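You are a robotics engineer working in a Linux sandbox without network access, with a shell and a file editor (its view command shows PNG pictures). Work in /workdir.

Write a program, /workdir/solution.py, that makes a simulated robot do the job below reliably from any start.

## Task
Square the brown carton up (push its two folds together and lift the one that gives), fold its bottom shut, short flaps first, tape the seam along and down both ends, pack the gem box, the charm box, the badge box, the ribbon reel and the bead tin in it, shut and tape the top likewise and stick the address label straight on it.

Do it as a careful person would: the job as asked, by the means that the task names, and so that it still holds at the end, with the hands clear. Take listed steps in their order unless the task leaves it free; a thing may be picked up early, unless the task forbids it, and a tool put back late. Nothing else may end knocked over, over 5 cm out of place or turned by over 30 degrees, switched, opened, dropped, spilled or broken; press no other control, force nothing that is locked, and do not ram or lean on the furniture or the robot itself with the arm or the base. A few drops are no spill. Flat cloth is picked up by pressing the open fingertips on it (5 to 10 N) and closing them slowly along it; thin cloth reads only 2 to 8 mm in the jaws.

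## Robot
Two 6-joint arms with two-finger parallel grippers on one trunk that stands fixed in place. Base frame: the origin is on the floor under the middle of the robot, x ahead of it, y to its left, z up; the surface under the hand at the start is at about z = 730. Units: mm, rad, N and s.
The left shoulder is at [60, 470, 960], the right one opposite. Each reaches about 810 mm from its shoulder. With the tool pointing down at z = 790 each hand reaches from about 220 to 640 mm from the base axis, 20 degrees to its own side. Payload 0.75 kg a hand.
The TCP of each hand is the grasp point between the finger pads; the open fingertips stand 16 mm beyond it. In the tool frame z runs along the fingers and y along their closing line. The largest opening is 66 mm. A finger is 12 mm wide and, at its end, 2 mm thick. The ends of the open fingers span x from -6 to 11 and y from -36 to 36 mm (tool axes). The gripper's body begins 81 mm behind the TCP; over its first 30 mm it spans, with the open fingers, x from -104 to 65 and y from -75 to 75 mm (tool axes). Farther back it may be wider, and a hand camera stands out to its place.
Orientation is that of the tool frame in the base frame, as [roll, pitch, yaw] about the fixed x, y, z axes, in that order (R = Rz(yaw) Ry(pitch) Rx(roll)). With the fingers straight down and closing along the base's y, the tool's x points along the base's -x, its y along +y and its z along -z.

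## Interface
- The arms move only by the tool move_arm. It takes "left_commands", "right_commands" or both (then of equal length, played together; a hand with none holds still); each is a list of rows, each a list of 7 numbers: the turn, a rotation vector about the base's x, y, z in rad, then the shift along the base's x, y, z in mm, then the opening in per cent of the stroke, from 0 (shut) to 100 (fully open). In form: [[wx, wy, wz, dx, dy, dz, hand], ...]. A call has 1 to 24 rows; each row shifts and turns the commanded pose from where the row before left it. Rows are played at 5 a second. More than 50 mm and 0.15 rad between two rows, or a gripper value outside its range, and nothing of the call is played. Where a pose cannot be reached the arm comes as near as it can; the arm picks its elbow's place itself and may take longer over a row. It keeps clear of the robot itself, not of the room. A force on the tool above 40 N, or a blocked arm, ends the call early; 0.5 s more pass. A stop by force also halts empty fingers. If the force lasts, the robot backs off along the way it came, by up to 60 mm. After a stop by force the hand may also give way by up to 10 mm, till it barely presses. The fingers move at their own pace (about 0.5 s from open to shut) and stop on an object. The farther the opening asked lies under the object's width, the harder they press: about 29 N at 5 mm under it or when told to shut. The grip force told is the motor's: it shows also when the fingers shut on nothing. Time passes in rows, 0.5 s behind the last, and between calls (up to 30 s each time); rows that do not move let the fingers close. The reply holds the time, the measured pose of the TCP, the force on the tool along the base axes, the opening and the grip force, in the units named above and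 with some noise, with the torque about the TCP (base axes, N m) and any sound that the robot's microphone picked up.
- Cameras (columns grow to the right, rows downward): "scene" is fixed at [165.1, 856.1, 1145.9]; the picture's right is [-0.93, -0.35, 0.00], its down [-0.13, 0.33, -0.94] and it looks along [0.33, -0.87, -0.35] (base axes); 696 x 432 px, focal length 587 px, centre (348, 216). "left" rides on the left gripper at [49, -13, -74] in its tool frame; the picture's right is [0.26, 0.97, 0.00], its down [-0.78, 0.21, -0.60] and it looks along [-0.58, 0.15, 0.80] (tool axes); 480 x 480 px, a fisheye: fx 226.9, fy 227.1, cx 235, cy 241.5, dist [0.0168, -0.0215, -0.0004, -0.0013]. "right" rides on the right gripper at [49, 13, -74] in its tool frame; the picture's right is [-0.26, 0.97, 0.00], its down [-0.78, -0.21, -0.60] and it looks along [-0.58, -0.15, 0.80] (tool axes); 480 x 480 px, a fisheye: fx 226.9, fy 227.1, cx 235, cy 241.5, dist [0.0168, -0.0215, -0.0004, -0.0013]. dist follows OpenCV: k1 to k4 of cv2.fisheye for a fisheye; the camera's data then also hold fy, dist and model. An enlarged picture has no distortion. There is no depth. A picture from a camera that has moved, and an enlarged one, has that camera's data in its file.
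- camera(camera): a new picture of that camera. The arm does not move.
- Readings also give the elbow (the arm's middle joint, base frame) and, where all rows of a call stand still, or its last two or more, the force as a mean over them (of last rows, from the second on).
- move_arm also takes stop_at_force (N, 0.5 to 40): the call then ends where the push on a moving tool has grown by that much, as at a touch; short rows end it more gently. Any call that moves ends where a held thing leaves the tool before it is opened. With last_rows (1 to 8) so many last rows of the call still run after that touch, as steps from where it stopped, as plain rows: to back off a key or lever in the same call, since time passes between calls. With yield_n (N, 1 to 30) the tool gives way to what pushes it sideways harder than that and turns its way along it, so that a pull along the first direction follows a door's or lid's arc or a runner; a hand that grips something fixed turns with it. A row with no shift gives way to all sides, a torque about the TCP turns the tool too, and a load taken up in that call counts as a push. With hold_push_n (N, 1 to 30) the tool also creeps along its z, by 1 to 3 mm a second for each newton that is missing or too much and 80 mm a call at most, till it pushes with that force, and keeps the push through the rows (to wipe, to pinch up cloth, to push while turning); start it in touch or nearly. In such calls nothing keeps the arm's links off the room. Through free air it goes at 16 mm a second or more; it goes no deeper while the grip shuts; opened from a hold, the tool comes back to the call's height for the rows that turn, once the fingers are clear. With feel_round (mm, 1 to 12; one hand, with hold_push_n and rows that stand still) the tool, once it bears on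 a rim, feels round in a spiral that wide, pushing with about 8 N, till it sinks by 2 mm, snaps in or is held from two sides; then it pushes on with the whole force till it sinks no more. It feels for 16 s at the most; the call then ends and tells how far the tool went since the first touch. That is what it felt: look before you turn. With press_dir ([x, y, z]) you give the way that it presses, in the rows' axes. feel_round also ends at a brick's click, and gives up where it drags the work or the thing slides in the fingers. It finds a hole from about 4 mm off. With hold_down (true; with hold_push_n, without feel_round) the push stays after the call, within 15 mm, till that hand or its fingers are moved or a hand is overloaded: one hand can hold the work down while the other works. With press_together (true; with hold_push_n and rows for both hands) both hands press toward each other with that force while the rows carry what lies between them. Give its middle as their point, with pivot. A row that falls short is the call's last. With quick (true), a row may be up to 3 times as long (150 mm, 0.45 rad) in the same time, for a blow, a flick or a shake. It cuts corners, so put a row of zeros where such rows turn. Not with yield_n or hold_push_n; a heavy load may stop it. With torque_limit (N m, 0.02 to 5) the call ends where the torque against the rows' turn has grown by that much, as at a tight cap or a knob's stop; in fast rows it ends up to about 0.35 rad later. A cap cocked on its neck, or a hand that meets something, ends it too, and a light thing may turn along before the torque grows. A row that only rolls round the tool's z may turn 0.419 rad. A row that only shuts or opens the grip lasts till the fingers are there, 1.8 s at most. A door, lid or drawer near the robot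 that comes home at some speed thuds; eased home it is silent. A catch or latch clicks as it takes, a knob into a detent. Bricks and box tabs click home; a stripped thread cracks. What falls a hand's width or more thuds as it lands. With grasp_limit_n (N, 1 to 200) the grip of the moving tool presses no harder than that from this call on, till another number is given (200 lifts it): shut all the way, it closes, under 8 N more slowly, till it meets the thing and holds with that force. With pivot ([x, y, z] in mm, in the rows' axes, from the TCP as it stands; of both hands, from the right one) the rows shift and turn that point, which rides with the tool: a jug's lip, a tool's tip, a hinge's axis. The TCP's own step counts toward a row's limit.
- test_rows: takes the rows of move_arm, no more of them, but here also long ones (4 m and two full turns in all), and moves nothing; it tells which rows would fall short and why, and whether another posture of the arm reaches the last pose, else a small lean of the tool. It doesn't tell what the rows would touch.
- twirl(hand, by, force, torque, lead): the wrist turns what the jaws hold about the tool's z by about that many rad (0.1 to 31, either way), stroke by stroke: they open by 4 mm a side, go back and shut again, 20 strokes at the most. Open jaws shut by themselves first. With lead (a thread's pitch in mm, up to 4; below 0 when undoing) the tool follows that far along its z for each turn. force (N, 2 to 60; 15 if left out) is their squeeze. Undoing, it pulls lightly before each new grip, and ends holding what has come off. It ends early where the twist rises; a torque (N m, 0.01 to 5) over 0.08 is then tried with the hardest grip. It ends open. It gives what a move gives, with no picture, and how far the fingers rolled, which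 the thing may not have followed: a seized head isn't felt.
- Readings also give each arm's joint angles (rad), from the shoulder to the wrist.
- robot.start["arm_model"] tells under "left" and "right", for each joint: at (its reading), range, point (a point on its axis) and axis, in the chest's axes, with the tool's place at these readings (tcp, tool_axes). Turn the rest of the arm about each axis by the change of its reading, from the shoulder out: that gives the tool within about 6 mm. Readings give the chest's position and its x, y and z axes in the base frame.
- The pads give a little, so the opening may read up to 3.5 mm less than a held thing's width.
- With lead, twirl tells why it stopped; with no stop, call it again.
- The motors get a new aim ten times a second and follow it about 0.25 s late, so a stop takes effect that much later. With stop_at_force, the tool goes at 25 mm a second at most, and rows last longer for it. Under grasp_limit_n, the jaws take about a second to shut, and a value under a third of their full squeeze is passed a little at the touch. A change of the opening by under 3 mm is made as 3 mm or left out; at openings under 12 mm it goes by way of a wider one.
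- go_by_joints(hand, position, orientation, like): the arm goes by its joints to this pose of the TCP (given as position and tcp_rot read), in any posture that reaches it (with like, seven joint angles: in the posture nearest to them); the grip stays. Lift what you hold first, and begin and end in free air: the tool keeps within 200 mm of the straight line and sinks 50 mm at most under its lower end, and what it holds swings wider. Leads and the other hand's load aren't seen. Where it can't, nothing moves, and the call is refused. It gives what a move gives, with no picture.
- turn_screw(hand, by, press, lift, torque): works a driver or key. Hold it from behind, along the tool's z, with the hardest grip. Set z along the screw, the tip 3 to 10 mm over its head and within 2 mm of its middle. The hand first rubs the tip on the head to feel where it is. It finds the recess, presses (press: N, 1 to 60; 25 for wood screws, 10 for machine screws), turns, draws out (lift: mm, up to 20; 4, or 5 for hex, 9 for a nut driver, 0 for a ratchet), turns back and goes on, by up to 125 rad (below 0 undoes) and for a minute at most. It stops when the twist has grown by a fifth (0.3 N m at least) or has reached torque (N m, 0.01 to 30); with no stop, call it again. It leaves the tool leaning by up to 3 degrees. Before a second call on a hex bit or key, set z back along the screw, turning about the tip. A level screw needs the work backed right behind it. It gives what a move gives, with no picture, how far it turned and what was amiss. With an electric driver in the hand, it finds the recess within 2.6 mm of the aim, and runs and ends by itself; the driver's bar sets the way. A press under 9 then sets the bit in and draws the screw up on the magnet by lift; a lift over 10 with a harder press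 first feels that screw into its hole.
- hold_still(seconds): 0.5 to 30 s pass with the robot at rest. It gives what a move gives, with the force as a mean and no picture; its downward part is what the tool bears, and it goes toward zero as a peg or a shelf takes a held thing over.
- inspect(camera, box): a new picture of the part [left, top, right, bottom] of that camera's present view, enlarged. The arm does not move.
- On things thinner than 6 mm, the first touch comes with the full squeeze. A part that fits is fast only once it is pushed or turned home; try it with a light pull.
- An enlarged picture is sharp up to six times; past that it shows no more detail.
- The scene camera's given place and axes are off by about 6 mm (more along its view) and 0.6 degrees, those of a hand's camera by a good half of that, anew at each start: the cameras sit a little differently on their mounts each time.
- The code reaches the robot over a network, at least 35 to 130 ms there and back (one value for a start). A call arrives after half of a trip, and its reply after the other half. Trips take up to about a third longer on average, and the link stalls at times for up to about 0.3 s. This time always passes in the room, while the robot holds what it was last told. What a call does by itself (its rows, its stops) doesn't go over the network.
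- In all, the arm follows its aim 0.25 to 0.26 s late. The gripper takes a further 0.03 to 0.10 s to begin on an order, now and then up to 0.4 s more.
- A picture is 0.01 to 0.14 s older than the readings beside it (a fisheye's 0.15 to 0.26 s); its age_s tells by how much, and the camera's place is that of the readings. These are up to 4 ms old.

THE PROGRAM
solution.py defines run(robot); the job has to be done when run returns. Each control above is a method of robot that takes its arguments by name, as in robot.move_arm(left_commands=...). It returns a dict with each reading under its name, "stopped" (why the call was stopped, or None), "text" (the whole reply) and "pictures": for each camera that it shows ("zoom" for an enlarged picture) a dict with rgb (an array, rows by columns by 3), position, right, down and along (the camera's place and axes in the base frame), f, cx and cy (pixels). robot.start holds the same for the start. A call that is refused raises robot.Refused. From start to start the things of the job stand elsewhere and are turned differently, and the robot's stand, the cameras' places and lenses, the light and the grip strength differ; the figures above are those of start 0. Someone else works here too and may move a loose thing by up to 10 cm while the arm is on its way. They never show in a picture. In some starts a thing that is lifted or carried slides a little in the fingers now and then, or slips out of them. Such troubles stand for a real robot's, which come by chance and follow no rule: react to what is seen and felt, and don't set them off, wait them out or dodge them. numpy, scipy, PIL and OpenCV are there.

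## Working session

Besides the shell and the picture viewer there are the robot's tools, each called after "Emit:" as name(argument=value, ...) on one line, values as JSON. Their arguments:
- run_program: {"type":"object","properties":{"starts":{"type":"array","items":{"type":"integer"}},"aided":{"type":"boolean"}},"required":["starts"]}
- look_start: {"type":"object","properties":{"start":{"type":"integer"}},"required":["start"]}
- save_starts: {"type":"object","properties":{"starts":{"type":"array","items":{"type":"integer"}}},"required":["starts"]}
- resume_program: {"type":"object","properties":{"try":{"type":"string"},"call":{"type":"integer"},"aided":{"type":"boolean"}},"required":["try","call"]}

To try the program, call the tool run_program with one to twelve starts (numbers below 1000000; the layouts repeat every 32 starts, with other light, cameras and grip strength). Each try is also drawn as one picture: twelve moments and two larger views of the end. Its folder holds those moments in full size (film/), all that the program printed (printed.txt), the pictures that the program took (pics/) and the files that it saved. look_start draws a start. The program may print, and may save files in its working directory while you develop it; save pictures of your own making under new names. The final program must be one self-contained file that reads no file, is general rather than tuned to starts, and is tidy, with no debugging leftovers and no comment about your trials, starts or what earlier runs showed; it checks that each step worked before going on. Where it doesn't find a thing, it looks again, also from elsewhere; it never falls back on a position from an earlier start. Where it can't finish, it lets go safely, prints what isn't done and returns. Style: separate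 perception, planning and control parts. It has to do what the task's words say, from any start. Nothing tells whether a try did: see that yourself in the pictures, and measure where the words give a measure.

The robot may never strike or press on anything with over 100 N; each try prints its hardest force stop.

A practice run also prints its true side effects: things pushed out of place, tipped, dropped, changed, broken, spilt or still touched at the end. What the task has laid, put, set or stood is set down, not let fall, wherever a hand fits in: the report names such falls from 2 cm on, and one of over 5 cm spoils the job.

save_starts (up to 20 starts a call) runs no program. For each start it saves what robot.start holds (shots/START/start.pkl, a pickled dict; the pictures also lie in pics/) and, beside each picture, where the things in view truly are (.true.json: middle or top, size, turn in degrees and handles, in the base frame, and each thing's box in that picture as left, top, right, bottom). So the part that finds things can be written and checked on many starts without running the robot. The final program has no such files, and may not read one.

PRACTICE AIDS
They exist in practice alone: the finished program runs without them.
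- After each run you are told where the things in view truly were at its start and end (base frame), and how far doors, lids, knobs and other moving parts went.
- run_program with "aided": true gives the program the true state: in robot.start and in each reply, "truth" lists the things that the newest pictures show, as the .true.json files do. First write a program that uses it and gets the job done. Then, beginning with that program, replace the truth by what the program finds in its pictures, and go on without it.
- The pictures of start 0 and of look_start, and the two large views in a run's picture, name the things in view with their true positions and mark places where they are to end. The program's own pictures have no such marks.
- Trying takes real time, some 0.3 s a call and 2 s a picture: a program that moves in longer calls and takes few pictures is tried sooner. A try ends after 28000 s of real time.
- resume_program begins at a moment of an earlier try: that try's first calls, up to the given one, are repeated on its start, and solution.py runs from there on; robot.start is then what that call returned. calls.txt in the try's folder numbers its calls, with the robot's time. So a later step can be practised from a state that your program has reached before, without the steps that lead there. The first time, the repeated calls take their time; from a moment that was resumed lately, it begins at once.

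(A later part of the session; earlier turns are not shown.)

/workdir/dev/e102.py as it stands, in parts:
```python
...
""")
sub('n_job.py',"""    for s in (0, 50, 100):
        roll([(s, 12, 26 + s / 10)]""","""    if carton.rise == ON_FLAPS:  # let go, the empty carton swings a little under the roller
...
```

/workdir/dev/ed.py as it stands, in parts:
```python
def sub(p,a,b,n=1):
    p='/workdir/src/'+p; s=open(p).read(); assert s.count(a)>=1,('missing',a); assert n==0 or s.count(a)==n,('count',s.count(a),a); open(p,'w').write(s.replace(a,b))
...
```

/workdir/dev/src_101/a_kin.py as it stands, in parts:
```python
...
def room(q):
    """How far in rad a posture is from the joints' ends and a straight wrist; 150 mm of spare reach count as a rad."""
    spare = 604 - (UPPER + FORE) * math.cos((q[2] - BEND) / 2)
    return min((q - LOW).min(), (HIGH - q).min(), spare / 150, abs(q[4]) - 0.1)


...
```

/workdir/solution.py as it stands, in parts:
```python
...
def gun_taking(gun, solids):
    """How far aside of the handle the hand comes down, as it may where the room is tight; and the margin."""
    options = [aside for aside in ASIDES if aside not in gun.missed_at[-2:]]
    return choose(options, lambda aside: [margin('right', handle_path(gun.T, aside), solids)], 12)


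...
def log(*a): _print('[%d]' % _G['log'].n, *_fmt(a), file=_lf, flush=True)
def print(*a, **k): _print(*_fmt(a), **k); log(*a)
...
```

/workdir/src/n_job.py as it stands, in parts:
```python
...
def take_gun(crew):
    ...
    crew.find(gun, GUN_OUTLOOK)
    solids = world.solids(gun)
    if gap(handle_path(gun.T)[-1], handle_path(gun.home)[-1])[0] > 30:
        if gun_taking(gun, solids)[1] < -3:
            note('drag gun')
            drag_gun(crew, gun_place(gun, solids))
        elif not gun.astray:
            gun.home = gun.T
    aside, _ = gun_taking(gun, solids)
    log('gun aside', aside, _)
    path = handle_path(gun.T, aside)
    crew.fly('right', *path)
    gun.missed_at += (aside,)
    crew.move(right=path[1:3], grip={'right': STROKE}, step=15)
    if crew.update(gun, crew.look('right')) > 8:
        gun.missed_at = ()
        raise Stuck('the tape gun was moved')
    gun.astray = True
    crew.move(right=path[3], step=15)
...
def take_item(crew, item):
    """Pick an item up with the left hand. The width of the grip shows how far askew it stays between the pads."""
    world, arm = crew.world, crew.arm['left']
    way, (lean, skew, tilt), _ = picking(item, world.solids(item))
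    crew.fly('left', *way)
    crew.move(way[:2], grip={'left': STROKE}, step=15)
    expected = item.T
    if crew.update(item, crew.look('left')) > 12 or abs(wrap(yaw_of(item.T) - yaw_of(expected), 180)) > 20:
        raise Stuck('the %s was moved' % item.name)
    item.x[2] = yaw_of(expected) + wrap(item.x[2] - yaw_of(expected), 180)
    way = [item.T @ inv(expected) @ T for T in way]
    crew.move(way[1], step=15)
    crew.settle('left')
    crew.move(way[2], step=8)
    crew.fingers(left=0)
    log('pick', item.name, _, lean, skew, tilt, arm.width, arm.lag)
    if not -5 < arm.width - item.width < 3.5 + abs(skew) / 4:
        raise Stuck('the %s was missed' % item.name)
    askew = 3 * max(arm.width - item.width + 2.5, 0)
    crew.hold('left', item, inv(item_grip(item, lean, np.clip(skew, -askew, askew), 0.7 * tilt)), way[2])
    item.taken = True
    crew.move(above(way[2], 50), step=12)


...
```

```bash
cd /workdir/dev; cat > e103.py <<'E'
from ed import *
sub('n_job.py',"""    aside, _ = gun_taking(gun, solids)
    log('gun aside', aside, _)
""","""    aside = gun_taking(gun, solids)[0]
""")
sub('n_job.py',"log('pick', item.name, _, lean","log('pick', item.name, lean")
E
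python3 e103.py; python3 clean.py; python3 lint.py ../solution.py; cat clean.py; sed -n 1,32p ../solution.py; grep -n "#" ../solution.py | cut -c1-170; grep -n "print(\|open(\|pickle\|truth\|log(\|note(" ../solution.py | cut -c1-160; diff <(cat ../src/[a-y]_*.py) ../solution.py | grep -v "note(\|log(" | grep "^[<>]" | cut -c1-140
```

```text
undefined []
unused arg spread x
long lines [] 2538
import glob, re, sys
src = ''.join(open(f).read() for f in sorted(glob.glob('/workdir/src/[a-y]_*.py')))
out = ''.join(l for l in src.splitlines(True) if not re.match(r'\s*(note|log|_tr|_tg|_in)\(', l))
compile(out, 'solution.py', 'exec')
open(sys.argv[1] if len(sys.argv) > 1 else '/workdir/solution.py', 'w').write(out)
import contextlib
import functools
import itertools
import math
import re

import cv2
import numpy as np
from scipy import ndimage
from scipy.optimize import least_squares
from scipy.spatial.transform import Rotation

# ---------------------------------------------------------------- geometry
TABLE = 730.0
UP = np.array([0.0, 0.0, 1.0])
SIDE = {'left': 1.0, 'right': -1.0}


def vec(*a):
    return np.array(a, float)


def unit(a):
    a = np.asarray(a, float)
    return a / max(np.linalg.norm(a), 1e-12)


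def rot(axis, deg):
    return Rotation.from_rotvec(unit(axis) * math.radians(deg)).as_matrix()


def sn(deg):
13:# ---------------------------------------------------------------- geometry
112:# ---------------------------------------------------------------- arm model
207:# ---------------------------------------------------------------- shapes
329:    shares = 0.45, 0.45  # how much of its outline must show where it is sought, and where it is only checked
520:# ---------------------------------------------------------------- perception: pictures
521:# hue and saturation beside the grey table, leeway of the hue, and the most saturation as a multiple
638:# ---------------------------------------------------------------- perception: the arms' own errors
749:# ---------------------------------------------------------------- perception: finding things by their outlines
990:# ---------------------------------------------------------------- planning: ways through the room
1111:# ---------------------------------------------------------------- planning: hand poses for the flat carton
1165:# ---------------------------------------------------------------- planning: hand poses for the flaps and the tape
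1166:# K is the standing carton's middle, with x along the seam to the left and y toward the right arm.
1223:GUN_TOE = 3.0  # degrees by which the gun turns in the grip when it bears on the carton
1236:# the roller's way: along the seam, above the top, and the gun's lean
1310:# ---------------------------------------------------------------- planning: carrying and turning the carton
1406:# ---------------------------------------------------------------- planning: packing
1407:# along the seam, across it, and above the floor: all in the middle, out of the short flaps' swing
1492:# ---------------------------------------------------------------- planning: the label
1546:# ---------------------------------------------------------------- control
1783:# ---------------------------------------------------------------- control: getting about and looking
1784:# where the camera stands, what it looks at, and its roll: for the left hand, and mirrored for the right
1991:# ---------------------------------------------------------------- the job
2300:    if carton.rise == ON_FLAPS:  # let go, the empty carton swings a little under the roller
968:    logs = [np.log(cv2.GaussianBlur(v.rgb.astype(np.float32), (0, 0), 0.7) + 5) for v in views]
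2006:            print('%s; backing off' % trouble)
2350:    print('Not done well: the tape does not show all along the seam and down both ends')
2520:        print('Not done well: the label does not lie straight on the top')
2535:            print('Giving up (%s). Not done: %s' % (trouble, ', '.join(what for what, *_ in STEPS[done:])))
<         _tg(K, held, path)
<     _in(item, view)
```

```bash
cd /workdir/dev; cat > e104.py <<'E'
from ed import *
sub('a_kin.py',"import contextlib\n",'''"""Squares a flat carton up, shuts and tapes its bottom, packs five things in it, shuts and tapes its top and labels it.

Perception calibrates the arms from the hand cameras and finds things by fitting their outlines. Planning chooses hand
poses by their clearance and by the joints' room. Control leads the soft arms through those poses. The job's steps, at
the end, each look before they act, check what they did, and are begun anew where something went wrong.
Lengths are in mm, forces in N and angles in degrees, but for those of the joints; poses are 4 x 4 matrices.
"""
import contextlib
''')
E
python3 e104.py; python3 clean.py; python3 lint.py ../solution.py; cp ../solution.py /workdir/dev/clean_102.py; cp -r ../src src_102; python3 -c "
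import importlib.util as u
s=u.spec_from_file_location('s','/workdir/solution.py'); m=u.module_from_spec(s); s.loader.exec_module(m); print(m.run)"
```

```text
undefined []
unused arg spread x
long lines [] 2545
<function run at 0x7ff64f12c360>
```

Emit:
run_program(starts=[194,197,200,213,214,215,220,222,223,221,196,201])

```text
start 194: the program ran to its end; ended at 1120 s after 695 calls; force stops 0; side effects: none; picture: runs/102_start194/film.png
truly, at the start (base frame, mm): brown carton middle [437.0, 45.0, 732.0], turned -86.0 degrees; gem box middle [398.0, 228.0, 744.0], turned -85.0 degrees; brown carton inside top [398.0, 42.0, 808.0], turned -86.0 degrees; charm box middle [423.0, 451.0, 745.0], turned 91.0 degrees; badge box middle [495.0, 272.0, 742.0], turned -82.0 degrees; ribbon reel middle [557.0, 412.0, 744.0], turned -83.0 degrees; bead tin middle [686.0, 324.0, 743.0], turned -31.0 degrees; address label middle [604.0, -438.0, 805.0], turned -82.0 degrees; brown carton back bottom flap middle [365.0, -111.0, 741.0], turned to 0.0 degrees (shut 90.0, open 0.0); brown carton right bottom flap middle [371.0, -146.0, 734.0], turned to -0.0 degrees (shut 90.0, open 0.0); brown carton back wall middle [448.0, -105.0, 741.0], turned to 178.0 degrees (shut 90.0, open 0.0); brown carton front bottom flap middle [354.0, 39.0, 732.0], turned to 0.0 degrees (shut 90.0, open 0.0); brown carton left bottom flap middle [355.0, 74.0, 738.0], turned to 0.0 degrees (shut 90.0, open 0.0); brown carton left wall middle [435.0, 80.0, 738.0], turned to 2.0 degrees (shut 90.0, open 0.0); brown carton back top flap middle [532.0, -99.0, 741.0], turned to 0.0 degrees (shut 90.0, open 0.0); brown carton left top flap middle [515.0, 85.0, 738.0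], turned to 0.0 degrees (shut 90.0, open 0.0)
truly, at the end (base frame, mm): brown carton middle [464.0, 4.0, 777.0], turned -28.0 degrees; address label middle [412.0, -94.0, 825.0], turned 63.0 degrees; red tape gun middle [503.0, -286.0, 759.0], turned 1.0 degrees; label feeder middle [629.0, -434.0, 767.0], turned -82.0 degrees
truly, parts that move: brown carton back bottom flap turns from 90 (shut) to 0 (open) degrees: 0 at the start, -2.9 to 90.4 on the way, 90 at the end; brown carton right bottom flap turns from 90 (shut) to 0 (open) degrees: -0 at the start, -0 to 157.2 on the way, 89.7 at the end; brown carton back wall turns from 90 (shut) to 0 (open) degrees: 178 at the start, 45.4 to 178 on the way, 87.7 at the end; brown carton front bottom flap turns from 90 (shut) to 0 (open) degrees: 0 at the start, -1.8 to 90.4 on the way, 90 at the end; brown carton left bottom flap turns from 90 (shut) to 0 (open) degrees: 0 at the start, 0 to 156.4 on the way, 89.7 at the end; brown carton left wall turns from 90 (shut) to 0 (open) degrees: 2 at the start, 2 to 134.6 on the way, 92.3 at the end; brown carton back top flap turns from 90 (shut) to 0 (open) degrees: 0 at the start, -2 to 90.4 on the way, 90.3 at the end; brown carton left top flap turns from 90 (shut) to 0 (open) degrees: 0 at the start, 0 to 156.9 on the way, 90 at the end

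start 197: the program ran to its end; ended at 1231 s after 733 calls; force stops 0; side effects: none; picture: runs/102_start197/film.png
truly, at the start (base frame, mm): brown carton middle [460.0, 130.0, 732.0], turned -90.0 degrees; gem box middle [390.0, 335.0, 744.0], turned -2.0 degrees; brown carton inside top [420.0, 130.0, 808.0], turned -90.0 degrees; charm box middle [377.0, 521.0, 745.0], turned -125.0 degrees; badge box middle [522.0, 406.0, 742.0], turned -9.0 degrees; ribbon reel middle [552.0, 277.0, 744.0], turned 14.0 degrees; bead tin middle [694.0, 366.0, 743.0], turned 143.0 degrees; address label middle [515.0, -390.0, 805.0], turned -90.0 degrees; brown carton back bottom flap middle [376.0, -20.0, 741.0], turned to 0.0 degrees (shut 90.0, open 0.0); brown carton back wall middle [460.0, -20.0, 741.0], turned to 178.0 degrees (shut 90.0, open 0.0); brown carton front bottom flap middle [376.0, 130.0, 732.0], turned to 0.0 degrees (shut 90.0, open 0.0); brown carton left bottom flap middle [380.0, 165.0, 738.0], turned to 0.0 degrees (shut 90.0, open 0.0); brown carton left wall middle [460.0, 165.0, 738.0], turned to 2.0 degrees (shut 90.0, open 0.0); brown carton back top flap middle [544.0, -20.0, 741.0], turned to 0.0 degrees (shut 90.0, open 0.0); brown carton left top flap middle [540.0, 165.0, 738.0], turned to 0.0 degrees (shut 90.0, open 0.0); brown carton front top flap middle [544.0, 130.0, 732.0], turned to 0.0 degrees (shut 90.0, open 0.0)
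truly, at the end (base frame, mm): brown carton middle [375.0, -110.0, 777.0], turned 150.0 degrees; address label middle [398.0, -71.0, 825.0], turned 61.0 degrees; label feeder middle [541.0, -390.0, 767.0], turned -90.0 degrees; red tape gun middle [504.0, -238.0, 759.0], turned 1.0 degrees
truly, parts that move: brown carton back bottom flap turns from 90 (shut) to 0 (open) degrees: 0 at the start, -2.7 to 90.4 on the way, 90 at the end; brown carton back wall turns from 90 (shut) to 0 (open) degrees: 178 at the start, 46.4 to 178 on the way, 91 at the end; brown carton front bottom flap turns from 90 (shut) to 0 (open) degrees: 0 at the start, -1.9 to 90.5 on the way, 90 at the end; brown carton left bottom flap turns from 90 (shut) to 0 (open) degrees: 0 at the start, 0 to 154.7 on the way, 89.7 at the end; brown carton left wall turns from 90 (shut) to 0 (open) degrees: 2 at the start, 2 to 97.2 on the way, 89 at the end; brown carton back top flap turns from 90 (shut) to 0 (open) degrees: 0 at the start, -1.8 to 90.4 on the way, 90.1 at the end; brown carton left top flap turns from 90 (shut) to 0 (open) degrees: 0 at the start, 0 to 153.6 on the way, 90 at the end; brown carton front top flap turns from 90 (shut) to 0 (open) degrees: 0 at the start, -1 to 90.4 on the way, 90.3 at the end
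the grip was lost; backing off

start 200: the program ran to its end; ended at 1282 s after 779 calls; force stops 0; side effects: none; picture: runs/102_start200/film.png
truly, at the start (base frame, mm): brown carton middle [453.0, 59.0, 732.0], turned -95.0 degrees; gem box middle [417.0, 300.0, 744.0], turned -100.0 degrees; brown carton inside top [414.0, 62.0, 808.0], turned -95.0 degrees; charm box middle [321.0, 249.0, 745.0], turned 93.0 degrees; badge box middle [635.0, 272.0, 742.0], turned 77.0 degrees; ribbon reel middle [516.0, 250.0, 744.0], turned 134.0 degrees; bead tin middle [650.0, 412.0, 743.0], turned 116.0 degrees; address label middle [438.0, -436.0, 805.0], turned -117.0 degrees; brown carton back bottom flap middle [356.0, -83.0, 741.0], turned to 0.0 degrees (shut 90.0, open 0.0); brown carton back wall middle [440.0, -90.0, 741.0], turned to 178.0 degrees (shut 90.0, open 0.0); brown carton left bottom flap middle [377.0, 101.0, 738.0], turned to 0.0 degrees (shut 90.0, open 0.0); brown carton front bottom flap middle [369.0, 66.0, 732.0], turned to 0.0 degrees (shut 90.0, open 0.0); brown carton left wall middle [456.0, 94.0, 738.0], turned to 2.0 degrees (shut 90.0, open 0.0); brown carton left top flap middle [536.0, 87.0, 738.0], turned to 0.0 degrees (shut 90.0, open 0.0); brown carton back top flap middle [523.0, -98.0, 741.0], turned to 0.0 degrees (shut 90.0, open 0.0); brown carton front top flap middle [536.0, 51.0, 732.0], turned to 0.0 degrees (shut 90.0, open 0.0)
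truly, at the end (base frame, mm): brown carton middle [479.0, -12.0, 777.0], turned -30.0 degrees; address label middle [423.0, -107.0, 825.0], turned 60.0 degrees; label feeder middle [462.0, -447.0, 767.0], turned -117.0 degrees; red tape gun middle [502.0, -267.0, 759.0], turned 0.0 degrees
truly, parts that move: brown carton back bottom flap turns from 90 (shut) to 0 (open) degrees: 0 at the start, -2.1 to 90.4 on the way, 90 at the end; brown carton back wall turns from 90 (shut) to 0 (open) degrees: 178 at the start, 45.4 to 178 on the way, 88.6 at the end; brown carton left bottom flap turns from 90 (shut) to 0 (open) degrees: 0 at the start, 0 to 155.1 on the way, 89.7 at the end; brown carton front bottom flap turns from 90 (shut) to 0 (open) degrees: 0 at the start, -1.5 to 90.4 on the way, 90 at the end; brown carton left wall turns from 90 (shut) to 0 (open) degrees: 2 at the start, 2 to 134.6 on the way, 91.4 at the end; brown carton left top flap turns from 90 (shut) to 0 (open) degrees: 0 at the start, 0 to 155.7 on the way, 90.1 at the end; brown carton back top flap turns from 90 (shut) to 0 (open) degrees: 0 at the start, -2 to 90.6 on the way, 90.3 at the end; brown carton front top flap turns from 90 (shut) to 0 (open) degrees: 0 at the start, 0 to 90.4 on the way, 90.3 at the end

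start 213: the program ran to its end; ended at 1793 s after 1093 calls; force stops 0; side effects: none; picture: runs/102_start213/film.png
truly, at the start (base frame, mm): brown carton middle [363.0, 108.0, 732.0], turned -56.0 degrees; gem box middle [374.0, 385.0, 744.0], turned 98.0 degrees; brown carton inside top [330.0, 86.0, 808.0], turned -56.0 degrees; charm box middle [282.0, 503.0, 745.0], turned 77.0 degrees; badge box middle [478.0, 476.0, 742.0], turned 102.0 degrees; bead tin middle [614.0, 390.0, 743.0], turned -147.0 degrees; address label middle [393.0, -419.0, 805.0], turned -85.0 degrees; brown carton left bottom flap middle [277.0, 92.0, 738.0], turned to 0.0 degrees (shut 90.0, open 0.0); brown carton front bottom flap middle [294.0, 61.0, 732.0], turned to 0.0 degrees (shut 90.0, open 0.0); brown carton left wall middle [343.0, 137.0, 738.0], turned to 2.0 degrees (shut 90.0, open 0.0); brown carton back bottom flap middle [379.0, -63.0, 741.0], turned to 0.0 degrees (shut 90.0, open 0.0); brown carton back wall middle [448.0, -15.0, 741.0], turned to 178.0 degrees (shut 90.0, open 0.0); brown carton left top flap middle [409.0, 182.0, 738.0], turned to 0.0 degrees (shut 90.0, open 0.0); brown carton front top flap middle [432.0, 156.0, 732.0], turned to 0.0 degrees (shut 90.0, open 0.0); brown carton back top flap middle [517.0, 32.0, 741.0], turned to 0.0 degrees (shut 90.0, open 0.0); red tape gun middle [449.0, -231.0, 759.0], turned 2.0 degrees
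truly, at the end (base frame, mm): brown carton middle [411.0, -75.0, 777.0], turned 143.0 degrees; address label middle [444.0, -42.0, 825.0], turned 51.0 degrees; label feeder middle [419.0, -417.0, 767.0], turned -85.0 degrees; red tape gun middle [455.0, -237.0, 759.0], turned 1.0 degrees
truly, parts that move: brown carton left bottom flap turns from 90 (shut) to 0 (open) degrees: 0 at the start, 0 to 157.3 on the way, 89.7 at the end; brown carton front bottom flap turns from 90 (shut) to 0 (open) degrees: 0 at the start, -1.6 to 90.8 on the way, 90 at the end; brown carton left wall turns from 90 (shut) to 0 (open) degrees: 2 at the start, 2 to 134.1 on the way, 90.3 at the end; brown carton back bottom flap turns from 90 (shut) to 0 (open) degrees: 0 at the start, -2 to 90.7 on the way, 90 at the end; brown carton back wall turns from 90 (shut) to 0 (open) degrees: 178 at the start, 45.9 to 178 on the way, 89.7 at the end; brown carton left top flap turns from 90 (shut) to 0 (open) degrees: 0 at the start, 0 to 154.9 on the way, 90.5 at the end; brown carton front top flap turns from 90 (shut) to 0 (open) degrees: 0 at the start, -0.2 to 90.8 on the way, 90.3 at the end; brown carton back top flap turns from 90 (shut) to 0 (open) degrees: 0 at the start, -1.9 to 90.9 on the way, 90.2 at the end

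start 214: the program ran to its end; ended at 1163 s after 719 calls; force stops 0; side effects: none; picture: runs/102_start214/film.png
truly, at the start (base frame, mm): gem box middle [326.0, 370.0, 744.0], turned 60.0 degrees; brown carton inside top [440.0, 230.0, 808.0], turned -114.0 degrees; charm box middle [336.0, 481.0, 745.0], turned -43.0 degrees; badge box middle [578.0, 489.0, 742.0], turned 143.0 degrees; ribbon reel middle [434.0, 458.0, 744.0], turned -143.0 degrees; bead tin middle [612.0, 350.0, 743.0], turned 10.0 degrees; address label middle [502.0, -389.0, 805.0], turned -100.0 degrees; brown carton back bottom flap middle [339.0, 111.0, 741.0], turned to 0.0 degrees (shut 90.0, open 0.0); brown carton back wall middle [416.0, 77.0, 741.0], turned to 178.0 degrees (shut 90.0, open 0.0); brown carton left bottom flap middle [418.0, 278.0, 738.0], turned to 0.0 degrees (shut 90.0, open 0.0); brown carton back top flap middle [493.0, 43.0, 741.0], turned to 0.0 degrees (shut 90.0, open 0.0); brown carton front bottom flap middle [400.0, 248.0, 732.0], turned to 0.0 degrees (shut 90.0, open 0.0); brown carton left wall middle [491.0, 246.0, 738.0], turned to 2.0 degrees (shut 90.0, open 0.0); red tape gun middle [449.0, -231.0, 759.0], turned 2.0 degrees; brown carton left top flap middle [564.0, 214.0, 738.0], turned to 0.0 degrees (shut 90.0, open 0.0); brown carton front top flap middle [553.0, 180.0, 732.0], turned to 0.0 degrees (shut 90.0, open 0.0)
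truly, at the end (base frame, mm): brown carton middle [369.0, -102.0, 777.0], turned 153.0 degrees; address label middle [391.0, -64.0, 825.0], turned 64.0 degrees; label feeder middle [528.0, -393.0, 767.0], turned -100.0 degrees; red tape gun middle [452.0, -236.0, 759.0], turned 1.0 degrees
truly, parts that move: brown carton back bottom flap turns from 90 (shut) to 0 (open) degrees: 0 at the start, -2 to 90.7 on the way, 90 at the end; brown carton back wall turns from 90 (shut) to 0 (open) degrees: 178 at the start, 46.3 to 178 on the way, 90.3 at the end; brown carton left bottom flap turns from 90 (shut) to 0 (open) degrees: 0 at the start, 0 to 155.6 on the way, 89.7 at the end; brown carton back top flap turns from 90 (shut) to 0 (open) degrees: 0 at the start, -2.2 to 90.8 on the way, 90.3 at the end; brown carton front bottom flap turns from 90 (shut) to 0 (open) degrees: 0 at the start, -1.7 to 90.6 on the way, 90 at the end; brown carton left wall turns from 90 (shut) to 0 (open) degrees: 2 at the start, 2 to 96 on the way, 89.7 at the end; brown carton left top flap turns from 90 (shut) to 0 (open) degrees: 0 at the start, 0 to 154.7 on the way, 93 at the end; brown carton front top flap turns from 90 (shut) to 0 (open) degrees: 0 at the start, -0.5 to 90.8 on the way, 90.5 at the end

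start 215: the program ran to its end; ended at 1179 s after 698 calls; force stops 0; side effects: none; picture: runs/102_start215/film.png
truly, at the start (base frame, mm): gem box middle [379.0, 187.0, 744.0], turned 27.0 degrees; brown carton inside top [372.0, 2.0, 808.0], turned -104.0 degrees; charm box middle [323.0, 292.0, 745.0], turned 110.0 degrees; badge box middle [432.0, 325.0, 742.0], turned 57.0 degrees; ribbon reel middle [575.0, 300.0, 744.0], turned 42.0 degrees; bead tin middle [538.0, 213.0, 743.0], turned 84.0 degrees; address label middle [395.0, -534.0, 805.0], turned -87.0 degrees; label feeder middle [421.0, -533.0, 767.0], turned -87.0 degrees; blue t-shirt middle [593.0, -969.0, 761.0], its own corners (two of the hem, then the upper outer ends) [[606.0, -1003.0, 737.0], [610.0, -976.0, 731.0], [678.0, -911.0, 731.0], [492.0, -997.0, 731.0]], the middle of its top edge [575.0, -925.0, 732.0], 21% lying open; folded blue t-shirt middle [315.0, -1010.0, 761.0], turned -89.0 degrees; folded blue t-shirt middle [325.0, -1006.0, 740.0], turned -91.0 degrees; brown carton left bottom flap middle [342.0, 46.0, 738.0], turned to 0.0 degrees (shut 90.0, open 0.0); brown carton left wall middle [419.0, 26.0, 738.0], turned to 2.0 degrees (shut 90.0, open 0.0); brown carton front bottom flap middle [329.0, 13.0, 732.0], turned to 0.0 degrees (shut 90.0, open 0.0); red tape gun middle [449.0, -381.0, 759.0], turned 2.0 degrees; brown carton left top flap middle [497.0, 6.0, 738.0], turned to 0.0 degrees (shut 90.0, open 0.0)
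truly, at the end (base frame, mm): brown carton middle [386.0, -135.0, 777.0], turned 151.0 degrees; address label middle [415.0, -98.0, 825.0], turned 60.0 degrees; red tape gun middle [451.0, -369.0, 759.0], turned 2.0 degrees; label feeder middle [421.0, -533.0, 767.0], turned -87.0 degrees
truly, parts that move: brown carton left bottom flap turns from 90 (shut) to 0 (open) degrees: 0 at the start, -0.6 to 154.2 on the way, 89.7 at the end; brown carton left wall turns from 90 (shut) to 0 (open) degrees: 2 at the start, 2 to 135 on the way, 92.2 at the end; brown carton front bottom flap turns from 90 (shut) to 0 (open) degrees: 0 at the start, -1.5 to 90.6 on the way, 90 at the end; brown carton left top flap turns from 90 (shut) to 0 (open) degrees: 0 at the start, 0 to 153.9 on the way, 90 at the end; brown carton back top flap turns from 90 (shut) to 0 (open) degrees: 0 at the start, -1.9 to 90.4 on the way, 90.1 at the end; brown carton back wall turns from 90 (shut) to 0 (open) degrees: 178 at the start, 45 to 178 on the way, 87.8 at the end; brown carton back bottom flap turns from 90 (shut) to 0 (open) degrees: 0 at the start, -1.6 to 90.5 on the way, 90 at the end; brown carton front top flap turns from 90 (shut) to 0 (open) degrees: 0 at the start, 0 to 90.5 on the way, 90.3 at the end

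start 220: the program ran to its end; ended at 1177 s after 727 calls; force stops 0; side effects: none; picture: runs/102_start220/film.png
truly, at the start (base frame, mm): brown carton middle [347.0, 50.0, 732.0], turned -81.0 degrees; gem box middle [384.0, 289.0, 744.0], turned 117.0 degrees; brown carton inside top [307.0, 44.0, 808.0], turned -81.0 degrees; charm box middle [286.0, 401.0, 745.0], turned 0.0 degrees; badge box middle [546.0, 426.0, 742.0], turned 150.0 degrees; ribbon reel middle [395.0, 440.0, 744.0], turned 81.0 degrees; bead tin middle [533.0, 136.0, 743.0], turned 61.0 degrees; address label middle [488.0, -439.0, 805.0], turned -89.0 degrees; brown carton back wall middle [370.0, -98.0, 741.0], turned to 178.0 degrees (shut 90.0, open 0.0); brown carton back bottom flap middle [287.0, -111.0, 741.0], turned to 0.0 degrees (shut 90.0, open 0.0); brown carton left wall middle [341.0, 85.0, 738.0], turned to 2.0 degrees (shut 90.0, open 0.0); brown carton front bottom flap middle [264.0, 37.0, 732.0], turned to 0.0 degrees (shut 90.0, open 0.0); brown carton back top flap middle [453.0, -85.0, 741.0], turned to 0.0 degrees (shut 90.0, open 0.0); brown carton left bottom flap middle [262.0, 73.0, 738.0], turned to 0.0 degrees (shut 90.0, open 0.0); brown carton front top flap middle [429.0, 63.0, 732.0], turned to 0.0 degrees (shut 90.0, open 0.0); brown carton left top flap middle [420.0, 97.0, 738.0], turned to 0.0 degrees (shut 90.0, open 0.0)
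truly, at the end (base frame, mm): brown carton middle [465.0, 0.0, 777.0], turned -28.0 degrees; address label middle [415.0, -97.0, 825.0], turned 62.0 degrees; label feeder middle [514.0, -439.0, 767.0], turned -89.0 degrees; red tape gun middle [453.0, -282.0, 759.0], turned 1.0 degrees
truly, parts that move: brown carton back wall turns from 90 (shut) to 0 (open) degrees: 178 at the start, 45 to 178 on the way, 87.8 at the end; brown carton back bottom flap turns from 90 (shut) to 0 (open) degrees: 0 at the start, -2.8 to 90.4 on the way, 90 at the end; brown carton left wall turns from 90 (shut) to 0 (open) degrees: 2 at the start, 2 to 135 on the way, 92.2 at the end; brown carton front bottom flap turns from 90 (shut) to 0 (open) degrees: 0 at the start, -2.3 to 90.5 on the way, 90 at the end; brown carton back top flap turns from 90 (shut) to 0 (open) degrees: 0 at the start, -2.4 to 90.4 on the way, 90.3 at the end; brown carton left bottom flap turns from 90 (shut) to 0 (open) degrees: 0 at the start, 0 to 167.4 on the way, 89.7 at the end; brown carton front top flap turns from 90 (shut) to 0 (open) degrees: 0 at the start, 0 to 90.4 on the way, 90.2 at the end; brown carton left top flap turns from 90 (shut) to 0 (open) degrees: 0 at the start, 0 to 157.7 on the way, 90.9 at the end

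start 222: the program ran to its end; ended at 1112 s after 715 calls; force stops 0; side effects: none; picture: runs/102_start222/film.png
truly, at the start (base frame, mm): brown carton middle [404.0, 58.0, 732.0], turned -70.0 degrees; gem box middle [375.0, 344.0, 744.0], turned 82.0 degrees; brown carton inside top [367.0, 44.0, 808.0], turned -70.0 degrees; charm box middle [391.0, 237.0, 745.0], turned 78.0 degrees; badge box middle [487.0, 396.0, 742.0], turned -45.0 degrees; ribbon reel middle [492.0, 257.0, 744.0], turned 134.0 degrees; bead tin middle [603.0, 422.0, 743.0], turned -43.0 degrees; address label middle [406.0, -463.0, 805.0], turned -88.0 degrees; brown carton front bottom flap middle [326.0, 29.0, 732.0], turned to 0.0 degrees (shut 90.0, open 0.0); brown carton left bottom flap middle [317.0, 63.0, 738.0], turned to 0.0 degrees (shut 90.0, open 0.0); brown carton back bottom flap middle [378.0, -112.0, 741.0], turned to 0.0 degrees (shut 90.0, open 0.0); brown carton left wall middle [392.0, 91.0, 738.0], turned to 2.0 degrees (shut 90.0, open 0.0); brown carton back wall middle [456.0, -82.0, 741.0], turned to 178.0 degrees (shut 90.0, open 0.0); brown carton left top flap middle [467.0, 119.0, 738.0], turned to 0.0 degrees (shut 90.0, open 0.0); brown carton front top flap middle [483.0, 87.0, 732.0], turned to 0.0 degrees (shut 90.0, open 0.0); brown carton back top flap middle [535.0, -53.0, 741.0], turned to 0.0 degrees (shut 90.0, open 0.0)
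truly, at the end (base frame, mm): brown carton middle [475.0, -1.0, 777.0], turned -26.0 degrees; address label middle [426.0, -98.0, 825.0], turned 64.0 degrees; label feeder middle [432.0, -462.0, 767.0], turned -88.0 degrees; red tape gun middle [452.0, -284.0, 759.0], turned -1.0 degrees
truly, parts that move: brown carton front bottom flap turns from 90 (shut) to 0 (open) degrees: 0 at the start, -1.6 to 90.4 on the way, 90 at the end; brown carton left bottom flap turns from 90 (shut) to 0 (open) degrees: 0 at the start, 0 to 158.1 on the way, 89.7 at the end; brown carton back bottom flap turns from 90 (shut) to 0 (open) degrees: 0 at the start, -2.2 to 90.4 on the way, 90 at the end; brown carton left wall turns from 90 (shut) to 0 (open) degrees: 2 at the start, 2 to 134 on the way, 92.2 at the end; brown carton back wall turns from 90 (shut) to 0 (open) degrees: 178 at the start, 46 to 178 on the way, 87.8 at the end; brown carton left top flap turns from 90 (shut) to 0 (open) degrees: 0 at the start, 0 to 157.4 on the way, 90 at the end; brown carton front top flap turns from 90 (shut) to 0 (open) degrees: 0 at the start, -0.1 to 90.4 on the way, 90.2 at the end; brown carton back top flap turns from 90 (shut) to 0 (open) degrees: 0 at the start, -1.9 to 90.5 on the way, 90.3 at the end

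start 223: the program ran to its end; ended at 1277 s after 764 calls; force stops 0; side effects: none; picture: runs/102_start223/film.png
truly, at the start (base frame, mm): brown carton middle [411.0, 148.0, 732.0], turned -82.0 degrees; gem box middle [482.0, 330.0, 744.0], turned -179.0 degrees; brown carton inside top [371.0, 143.0, 808.0], turned -82.0 degrees; charm box middle [322.0, 341.0, 745.0], turned 3.0 degrees; badge box middle [573.0, 229.0, 742.0], turned 62.0 degrees; ribbon reel middle [480.0, 472.0, 744.0], turned 145.0 degrees; bead tin middle [320.0, 473.0, 743.0], turned 180.0 degrees; address label middle [471.0, -403.0, 805.0], turned -68.0 degrees; brown carton back bottom flap middle [347.0, -11.0, 741.0], turned to 0.0 degrees (shut 90.0, open 0.0); brown carton front bottom flap middle [327.0, 137.0, 732.0], turned to 0.0 degrees (shut 90.0, open 0.0); brown carton left bottom flap middle [327.0, 172.0, 738.0], turned to 0.0 degrees (shut 90.0, open 0.0); brown carton back wall middle [430.0, 0.0, 741.0], turned to 178.0 degrees (shut 90.0, open 0.0); brown carton left wall middle [406.0, 183.0, 738.0], turned to 2.0 degrees (shut 90.0, open 0.0); brown carton back top flap middle [513.0, 11.0, 741.0], turned to 0.0 degrees (shut 90.0, open 0.0); brown carton front top flap middle [494.0, 159.0, 732.0], turned to 0.0 degrees (shut 90.0, open 0.0); brown carton left top flap middle [485.0, 193.0, 738.0], turned to 0.0 degrees (shut 90.0, open 0.0)
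truly, at the end (base frame, mm): brown carton middle [458.0, 35.0, 777.0], turned -30.0 degrees; address label middle [411.0, -60.0, 825.0], turned 60.0 degrees; label feeder middle [495.0, -393.0, 767.0], turned -68.0 degrees; red tape gun middle [451.0, -231.0, 759.0], turned 1.0 degrees
truly, parts that move: brown carton back bottom flap turns from 90 (shut) to 0 (open) degrees: 0 at the start, -4.2 to 90.4 on the way, 90 at the end; brown carton front bottom flap turns from 90 (shut) to 0 (open) degrees: 0 at the start, -1.6 to 90.4 on the way, 90 at the end; brown carton left bottom flap turns from 90 (shut) to 0 (open) degrees: 0 at the start, -1.2 to 154.3 on the way, 89.7 at the end; brown carton back wall turns from 90 (shut) to 0 (open) degrees: 178 at the start, 46 to 178 on the way, 89.2 at the end; brown carton left wall turns from 90 (shut) to 0 (open) degrees: 2 at the start, 2 to 134 on the way, 90.8 at the end; brown carton back top flap turns from 90 (shut) to 0 (open) degrees: 0 at the start, 0 to 90.4 on the way, 90.3 at the end; brown carton front top flap turns from 90 (shut) to 0 (open) degrees: 0 at the start, -2.4 to 90.4 on the way, 90.3 at the end; brown carton left top flap turns from 90 (shut) to 0 (open) degrees: 0 at the start, 0 to 164.1 on the way, 90.3 at the end

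start 221: the program ran to its end; ended at 1337 s after 770 calls; force stops 0; side effects: none; picture: runs/102_start221/film.png
truly, at the start (base frame, mm): brown carton middle [464.0, 43.0, 732.0], turned -84.0 degrees; gem box middle [414.0, 327.0, 744.0], turned 179.0 degrees; brown carton inside top [424.0, 39.0, 808.0], turned -84.0 degrees; charm box middle [351.0, 424.0, 745.0], turned -157.0 degrees; badge box middle [332.0, 242.0, 742.0], turned 9.0 degrees; ribbon reel middle [558.0, 435.0, 744.0], turned 151.0 degrees; bead tin middle [460.0, 454.0, 743.0], turned -151.0 degrees; address label middle [398.0, -436.0, 805.0], turned -88.0 degrees; label feeder middle [424.0, -435.0, 767.0], turned -88.0 degrees; folded blue t-shirt middle [315.0, -910.0, 761.0], turned -89.0 degrees; folded blue t-shirt middle [325.0, -906.0, 740.0], turned -91.0 degrees; carton leaflet middle [676.0, 129.0, 863.0], turned -79.0 degrees; blue t-shirt middle [593.0, -869.0, 761.0], its own corners (two of the hem, then the upper outer ends) [[607.0, -903.0, 737.0], [610.0, -876.0, 731.0], [678.0, -811.0, 731.0], [492.0, -896.0, 731.0]], the middle of its top edge [575.0, -825.0, 732.0], 21% lying open; brown carton left wall middle [460.0, 78.0, 738.0], turned to 2.0 degrees (shut 90.0, open 0.0); brown carton left top flap middle [539.0, 86.0, 738.0], turned to 0.0 degrees (shut 90.0, open 0.0); brown carton left bottom flap middle [380.0, 70.0, 738.0], turned to 0.0 degrees (shut 90.0, open 0.0)
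truly, at the end (base frame, mm): brown carton middle [371.0, -120.0, 777.0], turned 151.0 degrees; address label middle [398.0, -81.0, 825.0], turned 60.0 degrees; label feeder middle [424.0, -435.0, 767.0], turned -88.0 degrees; red tape gun middle [451.0, -267.0, 759.0], turned 0.0 degrees
truly, parts that move: brown carton left wall turns from 90 (shut) to 0 (open) degrees: 2 at the start, 2 to 135 on the way, 92.2 at the end; brown carton left top flap turns from 90 (shut) to 0 (open) degrees: 0 at the start, 0 to 154 on the way, 90 at the end; brown carton left bottom flap turns from 90 (shut) to 0 (open) degrees: 0 at the start, 0 to 156.4 on the way, 89.7 at the end; brown carton right bottom flap turns from 90 (shut) to 0 (open) degrees: -0 at the start, -0 to 154.6 on the way, 89.7 at the end; brown carton back bottom flap turns from 90 (shut) to 0 (open) degrees: 0 at the start, -2.7 to 90.4 on the way, 90 at the end; brown carton back wall turns from 90 (shut) to 0 (open) degrees: 178 at the start, 45 to 178 on the way, 87.8 at the end; brown carton back top flap turns from 90 (shut) to 0 (open) degrees: 0 at the start, -1.9 to 90.4 on the way, 90.1 at the end; brown carton right top flap turns from 90 (shut) to 0 (open) degrees: -0 at the start, -0 to 154.1 on the way, 90 at the end
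the ribbon reel is not where it was; backing off

start 196: the program ran to its end; ended at 509 s after 270 calls; force stops 0; side effects: none; picture: runs/102_start196/film.png
truly, at the start (base frame, mm): brown carton middle [427.0, 111.0, 732.0], turned -94.0 degrees; gem box middle [463.0, 371.0, 744.0], turned 110.0 degrees; brown carton inside top [387.0, 113.0, 808.0], turned -94.0 degrees; charm box middle [310.0, 347.0, 745.0], turned -115.0 degrees; badge box middle [704.0, 375.0, 742.0], turned 48.0 degrees; ribbon reel middle [297.0, 439.0, 744.0], turned 98.0 degrees; bead tin middle [558.0, 297.0, 743.0], turned 119.0 degrees; address label middle [407.0, -413.0, 805.0], turned -87.0 degrees; brown carton back bottom flap middle [333.0, -33.0, 741.0], turned to 0.0 degrees (shut 90.0, open 0.0); brown carton front bottom flap middle [343.0, 116.0, 732.0], turned to 0.0 degrees (shut 90.0, open 0.0); brown carton back wall middle [417.0, -39.0, 741.0], turned to 178.0 degrees (shut 90.0, open 0.0); brown carton left bottom flap middle [349.0, 151.0, 738.0], turned to 0.0 degrees (shut 90.0, open 0.0); brown carton left wall middle [429.0, 146.0, 738.0], turned to 2.0 degrees (shut 90.0, open 0.0); brown carton back top flap middle [501.0, -44.0, 741.0], turned to 0.0 degrees (shut 90.0, open 0.0); brown carton front top flap middle [510.0, 105.0, 732.0], turned to 0.0 degrees (shut 90.0, open 0.0); brown carton left top flap middle [509.0, 141.0, 738.0], turned to 0.0 degrees (shut 90.0, open 0.0)
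truly, at the end (base frame, mm): brown carton middle [344.0, -131.0, 851.0], turned -19.0 degrees; gem box middle [463.0, 371.0, 744.0], turned 110.0 degrees; brown carton inside top [368.0, -59.0, 891.0], turned -19.0 degrees; charm box middle [310.0, 347.0, 745.0], turned -115.0 degrees; badge box middle [704.0, 375.0, 742.0], turned 48.0 degrees; ribbon reel middle [297.0, 439.0, 744.0], turned 98.0 degrees; bead tin middle [558.0, 298.0, 743.0], turned 119.0 degrees; address label middle [407.0, -413.0, 805.0], turned -87.0 degrees; brown carton front bottom flap middle [344.0, -131.0, 935.0], turned to 0.1 degrees (shut 90.0, open 0.0); brown carton right bottom flap middle [494.0, -106.0, 931.0], turned to -0.9 degrees (shut 90.0, open 0.0); label feeder middle [433.0, -412.0, 767.0], turned -87.0 degrees; brown carton right wall middle [494.0, -105.0, 851.0], turned to 72.7 degrees (shut 90.0, open 0.0); red tape gun middle [449.0, -231.0, 759.0], turned 2.0 degrees; brown carton back bottom flap middle [430.0, -14.0, 935.0], turned to 11.7 degrees (shut 90.0, open 0.0)
truly, parts that move: brown carton back bottom flap turns from 90 (shut) to 0 (open) degrees: 0 at the start, 0 to 32.1 on the way, 11.7 at the end; brown carton front bottom flap turns from 90 (shut) to 0 (open) degrees: 0 at the start, -1.7 to 0.3 on the way, 0.1 at the end; brown carton back wall turns from 90 (shut) to 0 (open) degrees: 178 at the start, 45.4 to 178 on the way, 107.3 at the end; brown carton left bottom flap turns from 90 (shut) to 0 (open) degrees: 0 at the start, -3.5 to 4.8 on the way, 1.4 at the end; brown carton left wall turns from 90 (shut) to 0 (open) degrees: 2 at the start, 2 to 100.4 on the way, 72.7 at the end; brown carton back top flap turns from 90 (shut) to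 0 (open) degrees: 0 at the start, -5.9 to 0.6 on the way, -0.3 at the end; brown carton front top flap turns from 90 (shut) to 0 (open) degrees: 0 at the start, 0 to 1.7 on the way, 1.7 at the end; brown carton left top flap turns from 90 (shut) to 0 (open) degrees: 0 at the start, -1 to 0 on the way, -1 at the end
a move ended early; backing off
a move ended early; backing off
a move ended early; backing off
a move ended early; backing off
Giving up (a move ended early). Not done: shutting and taping its bottom, turning it over, packing it, shutting and taping its top, sticking the label on

start 201: the program ran to its end; ended at 1169 s after 711 calls; force stops 0; side effects: none; picture: runs/102_start201/film.png
truly, at the start (base frame, mm): brown carton middle [352.0, 102.0, 732.0], turned -85.0 degrees; gem box middle [604.0, 423.0, 744.0], turned -27.0 degrees; brown carton inside top [313.0, 99.0, 808.0], turned -85.0 degrees; charm box middle [321.0, 440.0, 745.0], turned -134.0 degrees; badge box middle [311.0, 325.0, 742.0], turned 103.0 degrees; ribbon reel middle [488.0, 322.0, 744.0], turned 100.0 degrees; bead tin middle [476.0, 444.0, 743.0], turned -26.0 degrees; address label middle [414.0, -429.0, 805.0], turned -99.0 degrees; brown carton back bottom flap middle [281.0, -54.0, 741.0], turned to 0.0 degrees (shut 90.0, open 0.0); brown carton front bottom flap middle [269.0, 95.0, 732.0], turned to 0.0 degrees (shut 90.0, open 0.0); brown carton back wall middle [365.0, -47.0, 741.0], turned to 178.0 degrees (shut 90.0, open 0.0); brown carton left bottom flap middle [270.0, 131.0, 738.0], turned to 0.0 degrees (shut 90.0, open 0.0); brown carton left wall middle [349.0, 137.0, 738.0], turned to 2.0 degrees (shut 90.0, open 0.0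); brown carton back top flap middle [448.0, -40.0, 741.0], turned to 0.0 degrees (shut 90.0, open 0.0); brown carton front top flap middle [436.0, 109.0, 732.0], turned to 0.0 degrees (shut 90.0, open 0.0); brown carton left top flap middle [429.0, 144.0, 738.0], turned to 0.0 degrees (shut 90.0, open 0.0)
truly, at the end (base frame, mm): brown carton middle [365.0, -111.0, 777.0], turned 144.0 degrees; address label middle [394.0, -78.0, 825.0], turned 54.0 degrees; label feeder middle [439.0, -433.0, 767.0], turned -99.0 degrees; red tape gun middle [451.0, -267.0, 759.0], turned 1.0 degrees
truly, parts that move: brown carton back bottom flap turns from 90 (shut) to 0 (open) degrees: 0 at the start, -1.6 to 90.4 on the way, 90 at the end; brown carton front bottom flap turns from 90 (shut) to 0 (open) degrees: 0 at the start, -1.6 to 90.4 on the way, 90 at the end; brown carton back wall turns from 90 (shut) to 0 (open) degrees: 178 at the start, 46 to 178 on the way, 89.3 at the end; brown carton left bottom flap turns from 90 (shut) to 0 (open) degrees: 0 at the start, 0 to 154.6 on the way, 89.7 at the end; brown carton left wall turns from 90 (shut) to 0 (open) degrees: 2 at the start, 2 to 134 on the way, 90.7 at the end; brown carton back top flap turns from 90 (shut) to 0 (open) degrees: 0 at the start, -1.6 to 90.5 on the way, 90.2 at the end; brown carton front top flap turns from 90 (shut) to 0 (open) degrees: 0 at the start, -2.8 to 90.5 on the way, 90.4 at the end; brown carton left top flap turns from 90 (shut) to 0 (open) degrees: 0 at the start, 0 to 154.8 on the way, 90.8 at the end
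```

```bash
cd /workdir/runs/102_start196; ls; ls pics | tail -30 | tr '\n' ' '; sed -n '130,272p' calls.txt | awk '{printf "%s:%s:%s  ", $1,$2,substr($4,1,4)} END{print ""}'; cat printed.txt; head -c 600 calls.txt
```

```text
calls.txt
film
film.png
pics
printed.txt
solution.py
123_right.json 123_right.png 162_left.json 162_left.png 165_right.json 165_right.png 187_left.json 187_left.png 190_right.json 190_right.png 205_left.json 205_left.png 208_right.json 208_right.png 229_left.json 229_left.png 232_right.json 232_right.png 251_left.json 251_left.png 255_right.json 255_right.png 268_left.json 268_left.png 272_right.json 272_right.png 290_left.json 290_left.png 294_right.json 294_right.png 130:241.9:move  131:242.8:move  132:244.2:move  133:247.0:move  134:248.1:hold  135:248.1:came  136:253.3:move  137:254.4:hold  138:254.5:came  139:264.2:move  140:266.9:move  141:268.3:go_b  142:271.5:move  143:272.7:move  144:274.1:move  145:275.1:move  146:276.1:move  147:277.0:move  148:278.8:move  149:284.2:move  150:286.8:move  151:288.0:move  152:289.4:move  153:291.0:move  154:296.5:move  155:298.3:move  156:299.3:hold  157:299.4:came  158:301.9:move  159:302.9:hold  160:303.0:came  161:308.0:move  162:311.7:move  163:312.6:move  164:314.2:move  165:315.6:move  166:318.2:move  167:319.4:move  168:320.8:move  169:322.4:move  170:325.2:move  171:328.2:move  172:329.3:hold  173:329.4:came  174:332.5:move  175:333.6:hold  176:333.6:came  177:336.5:move  178:339.1:move  179:340.6:go_b  180:343.0:move  181:345.8:move  182:346.8:move  183:349.9:move  184:350.6:move  185:351.8:move  186:353.0:move  187:355.2:move  188:357.6:move  189:358.4:go_b  190:361.6:move  191:362.5:go_b  192:364.9:move  193:367.7:move  194:368.8:hold  195:368.9:came  196:371.1:move  197:372.2:hold  198:372.2:came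  199:376.7:move  200:379.5:move  201:382.6:move  202:383.6:move  203:386.4:move  204:387.1:move  205:387.9:move  206:389.1:move  207:390.3:move  208:392.5:move  209:394.7:move  210:395.6:go_b  211:398.6:move  212:399.6:go_b  213:401.7:move  214:404.6:move  215:405.6:hold  216:405.7:came  217:408.0:move  218:409.0:hold  219:409.1:came  220:418.2:move  221:421.9:move  222:422.9:move  223:424.3:move  224:425.8:move  225:428.2:move  226:429.6:move  227:431.1:move  228:432.6:move  229:435.5:move  230:436.6:hold  231:436.6:came  232:439.1:move  233:442.5:move  234:443.6:hold  235:443.6:came  236:446.8:move  237:450.9:move  238:454.2:move  239:455.2:move  240:458.3:move  241:459.1:move  242:460.3:move  243:461.5:move  244:463.7:move  245:465.9:move  246:466.7:go_b  247:469.7:move  248:470.7:go_b  249:473.1:move  250:475.9:move  251:477.0:hold  252:477.0:came  253:479.3:move  254:480.4:hold  255:480.4:came  256:483.3:move  257:486.1:move  258:488.9:move  259:490.0:move  260:492.8:move  261:494.2:move  262:495.0:move  263:496.1:move  264:497.3:move  265:499.5:move  266:501.7:move  267:502.6:go_b  268:505.8:move  269:506.6:go_b  270:509.0:move  
a move ended early; backing off
a move ended early; backing off
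a move ended early; backing off
a move ended early; backing off
Giving up (a move ended early). Not done: shutting and taping its bottom, turning it over, packing it, shutting and taping its top, sticking the label on
1 1.6 s hold_still
2 2.4 s go_by_joints
3 3.6 s move_arm
4 4.4 s go_by_joints
5 7.2 s move_arm
6 8.2 s hold_still
7 8.3 s camera
8 9.9 s move_arm
9 11.0 s hold_still
10 11.1 s camera
11 13.1 s move_arm
12 14.2 s hold_still
13 14.3 s camera
14 16.1 s move_arm
15 17.1 s hold_still
16 17.2 s camera
17 19.6 s move_arm
18 20.7 s hold_still
19 20.8 s camera
20 23.4 s move_arm
21 24.5 s hold_still
22 24.6 s camera
23 27.2 s move_arm
24 28.2 s hold_still
25 28.3 s camera
26 29.9 s move_arm
27 31.0 s hold_still
28 31.1 s camera
29 34.9 s move_arm
30 36.0 s hold_still
31 36.1 s camera
32 41.3 s move_arm
```

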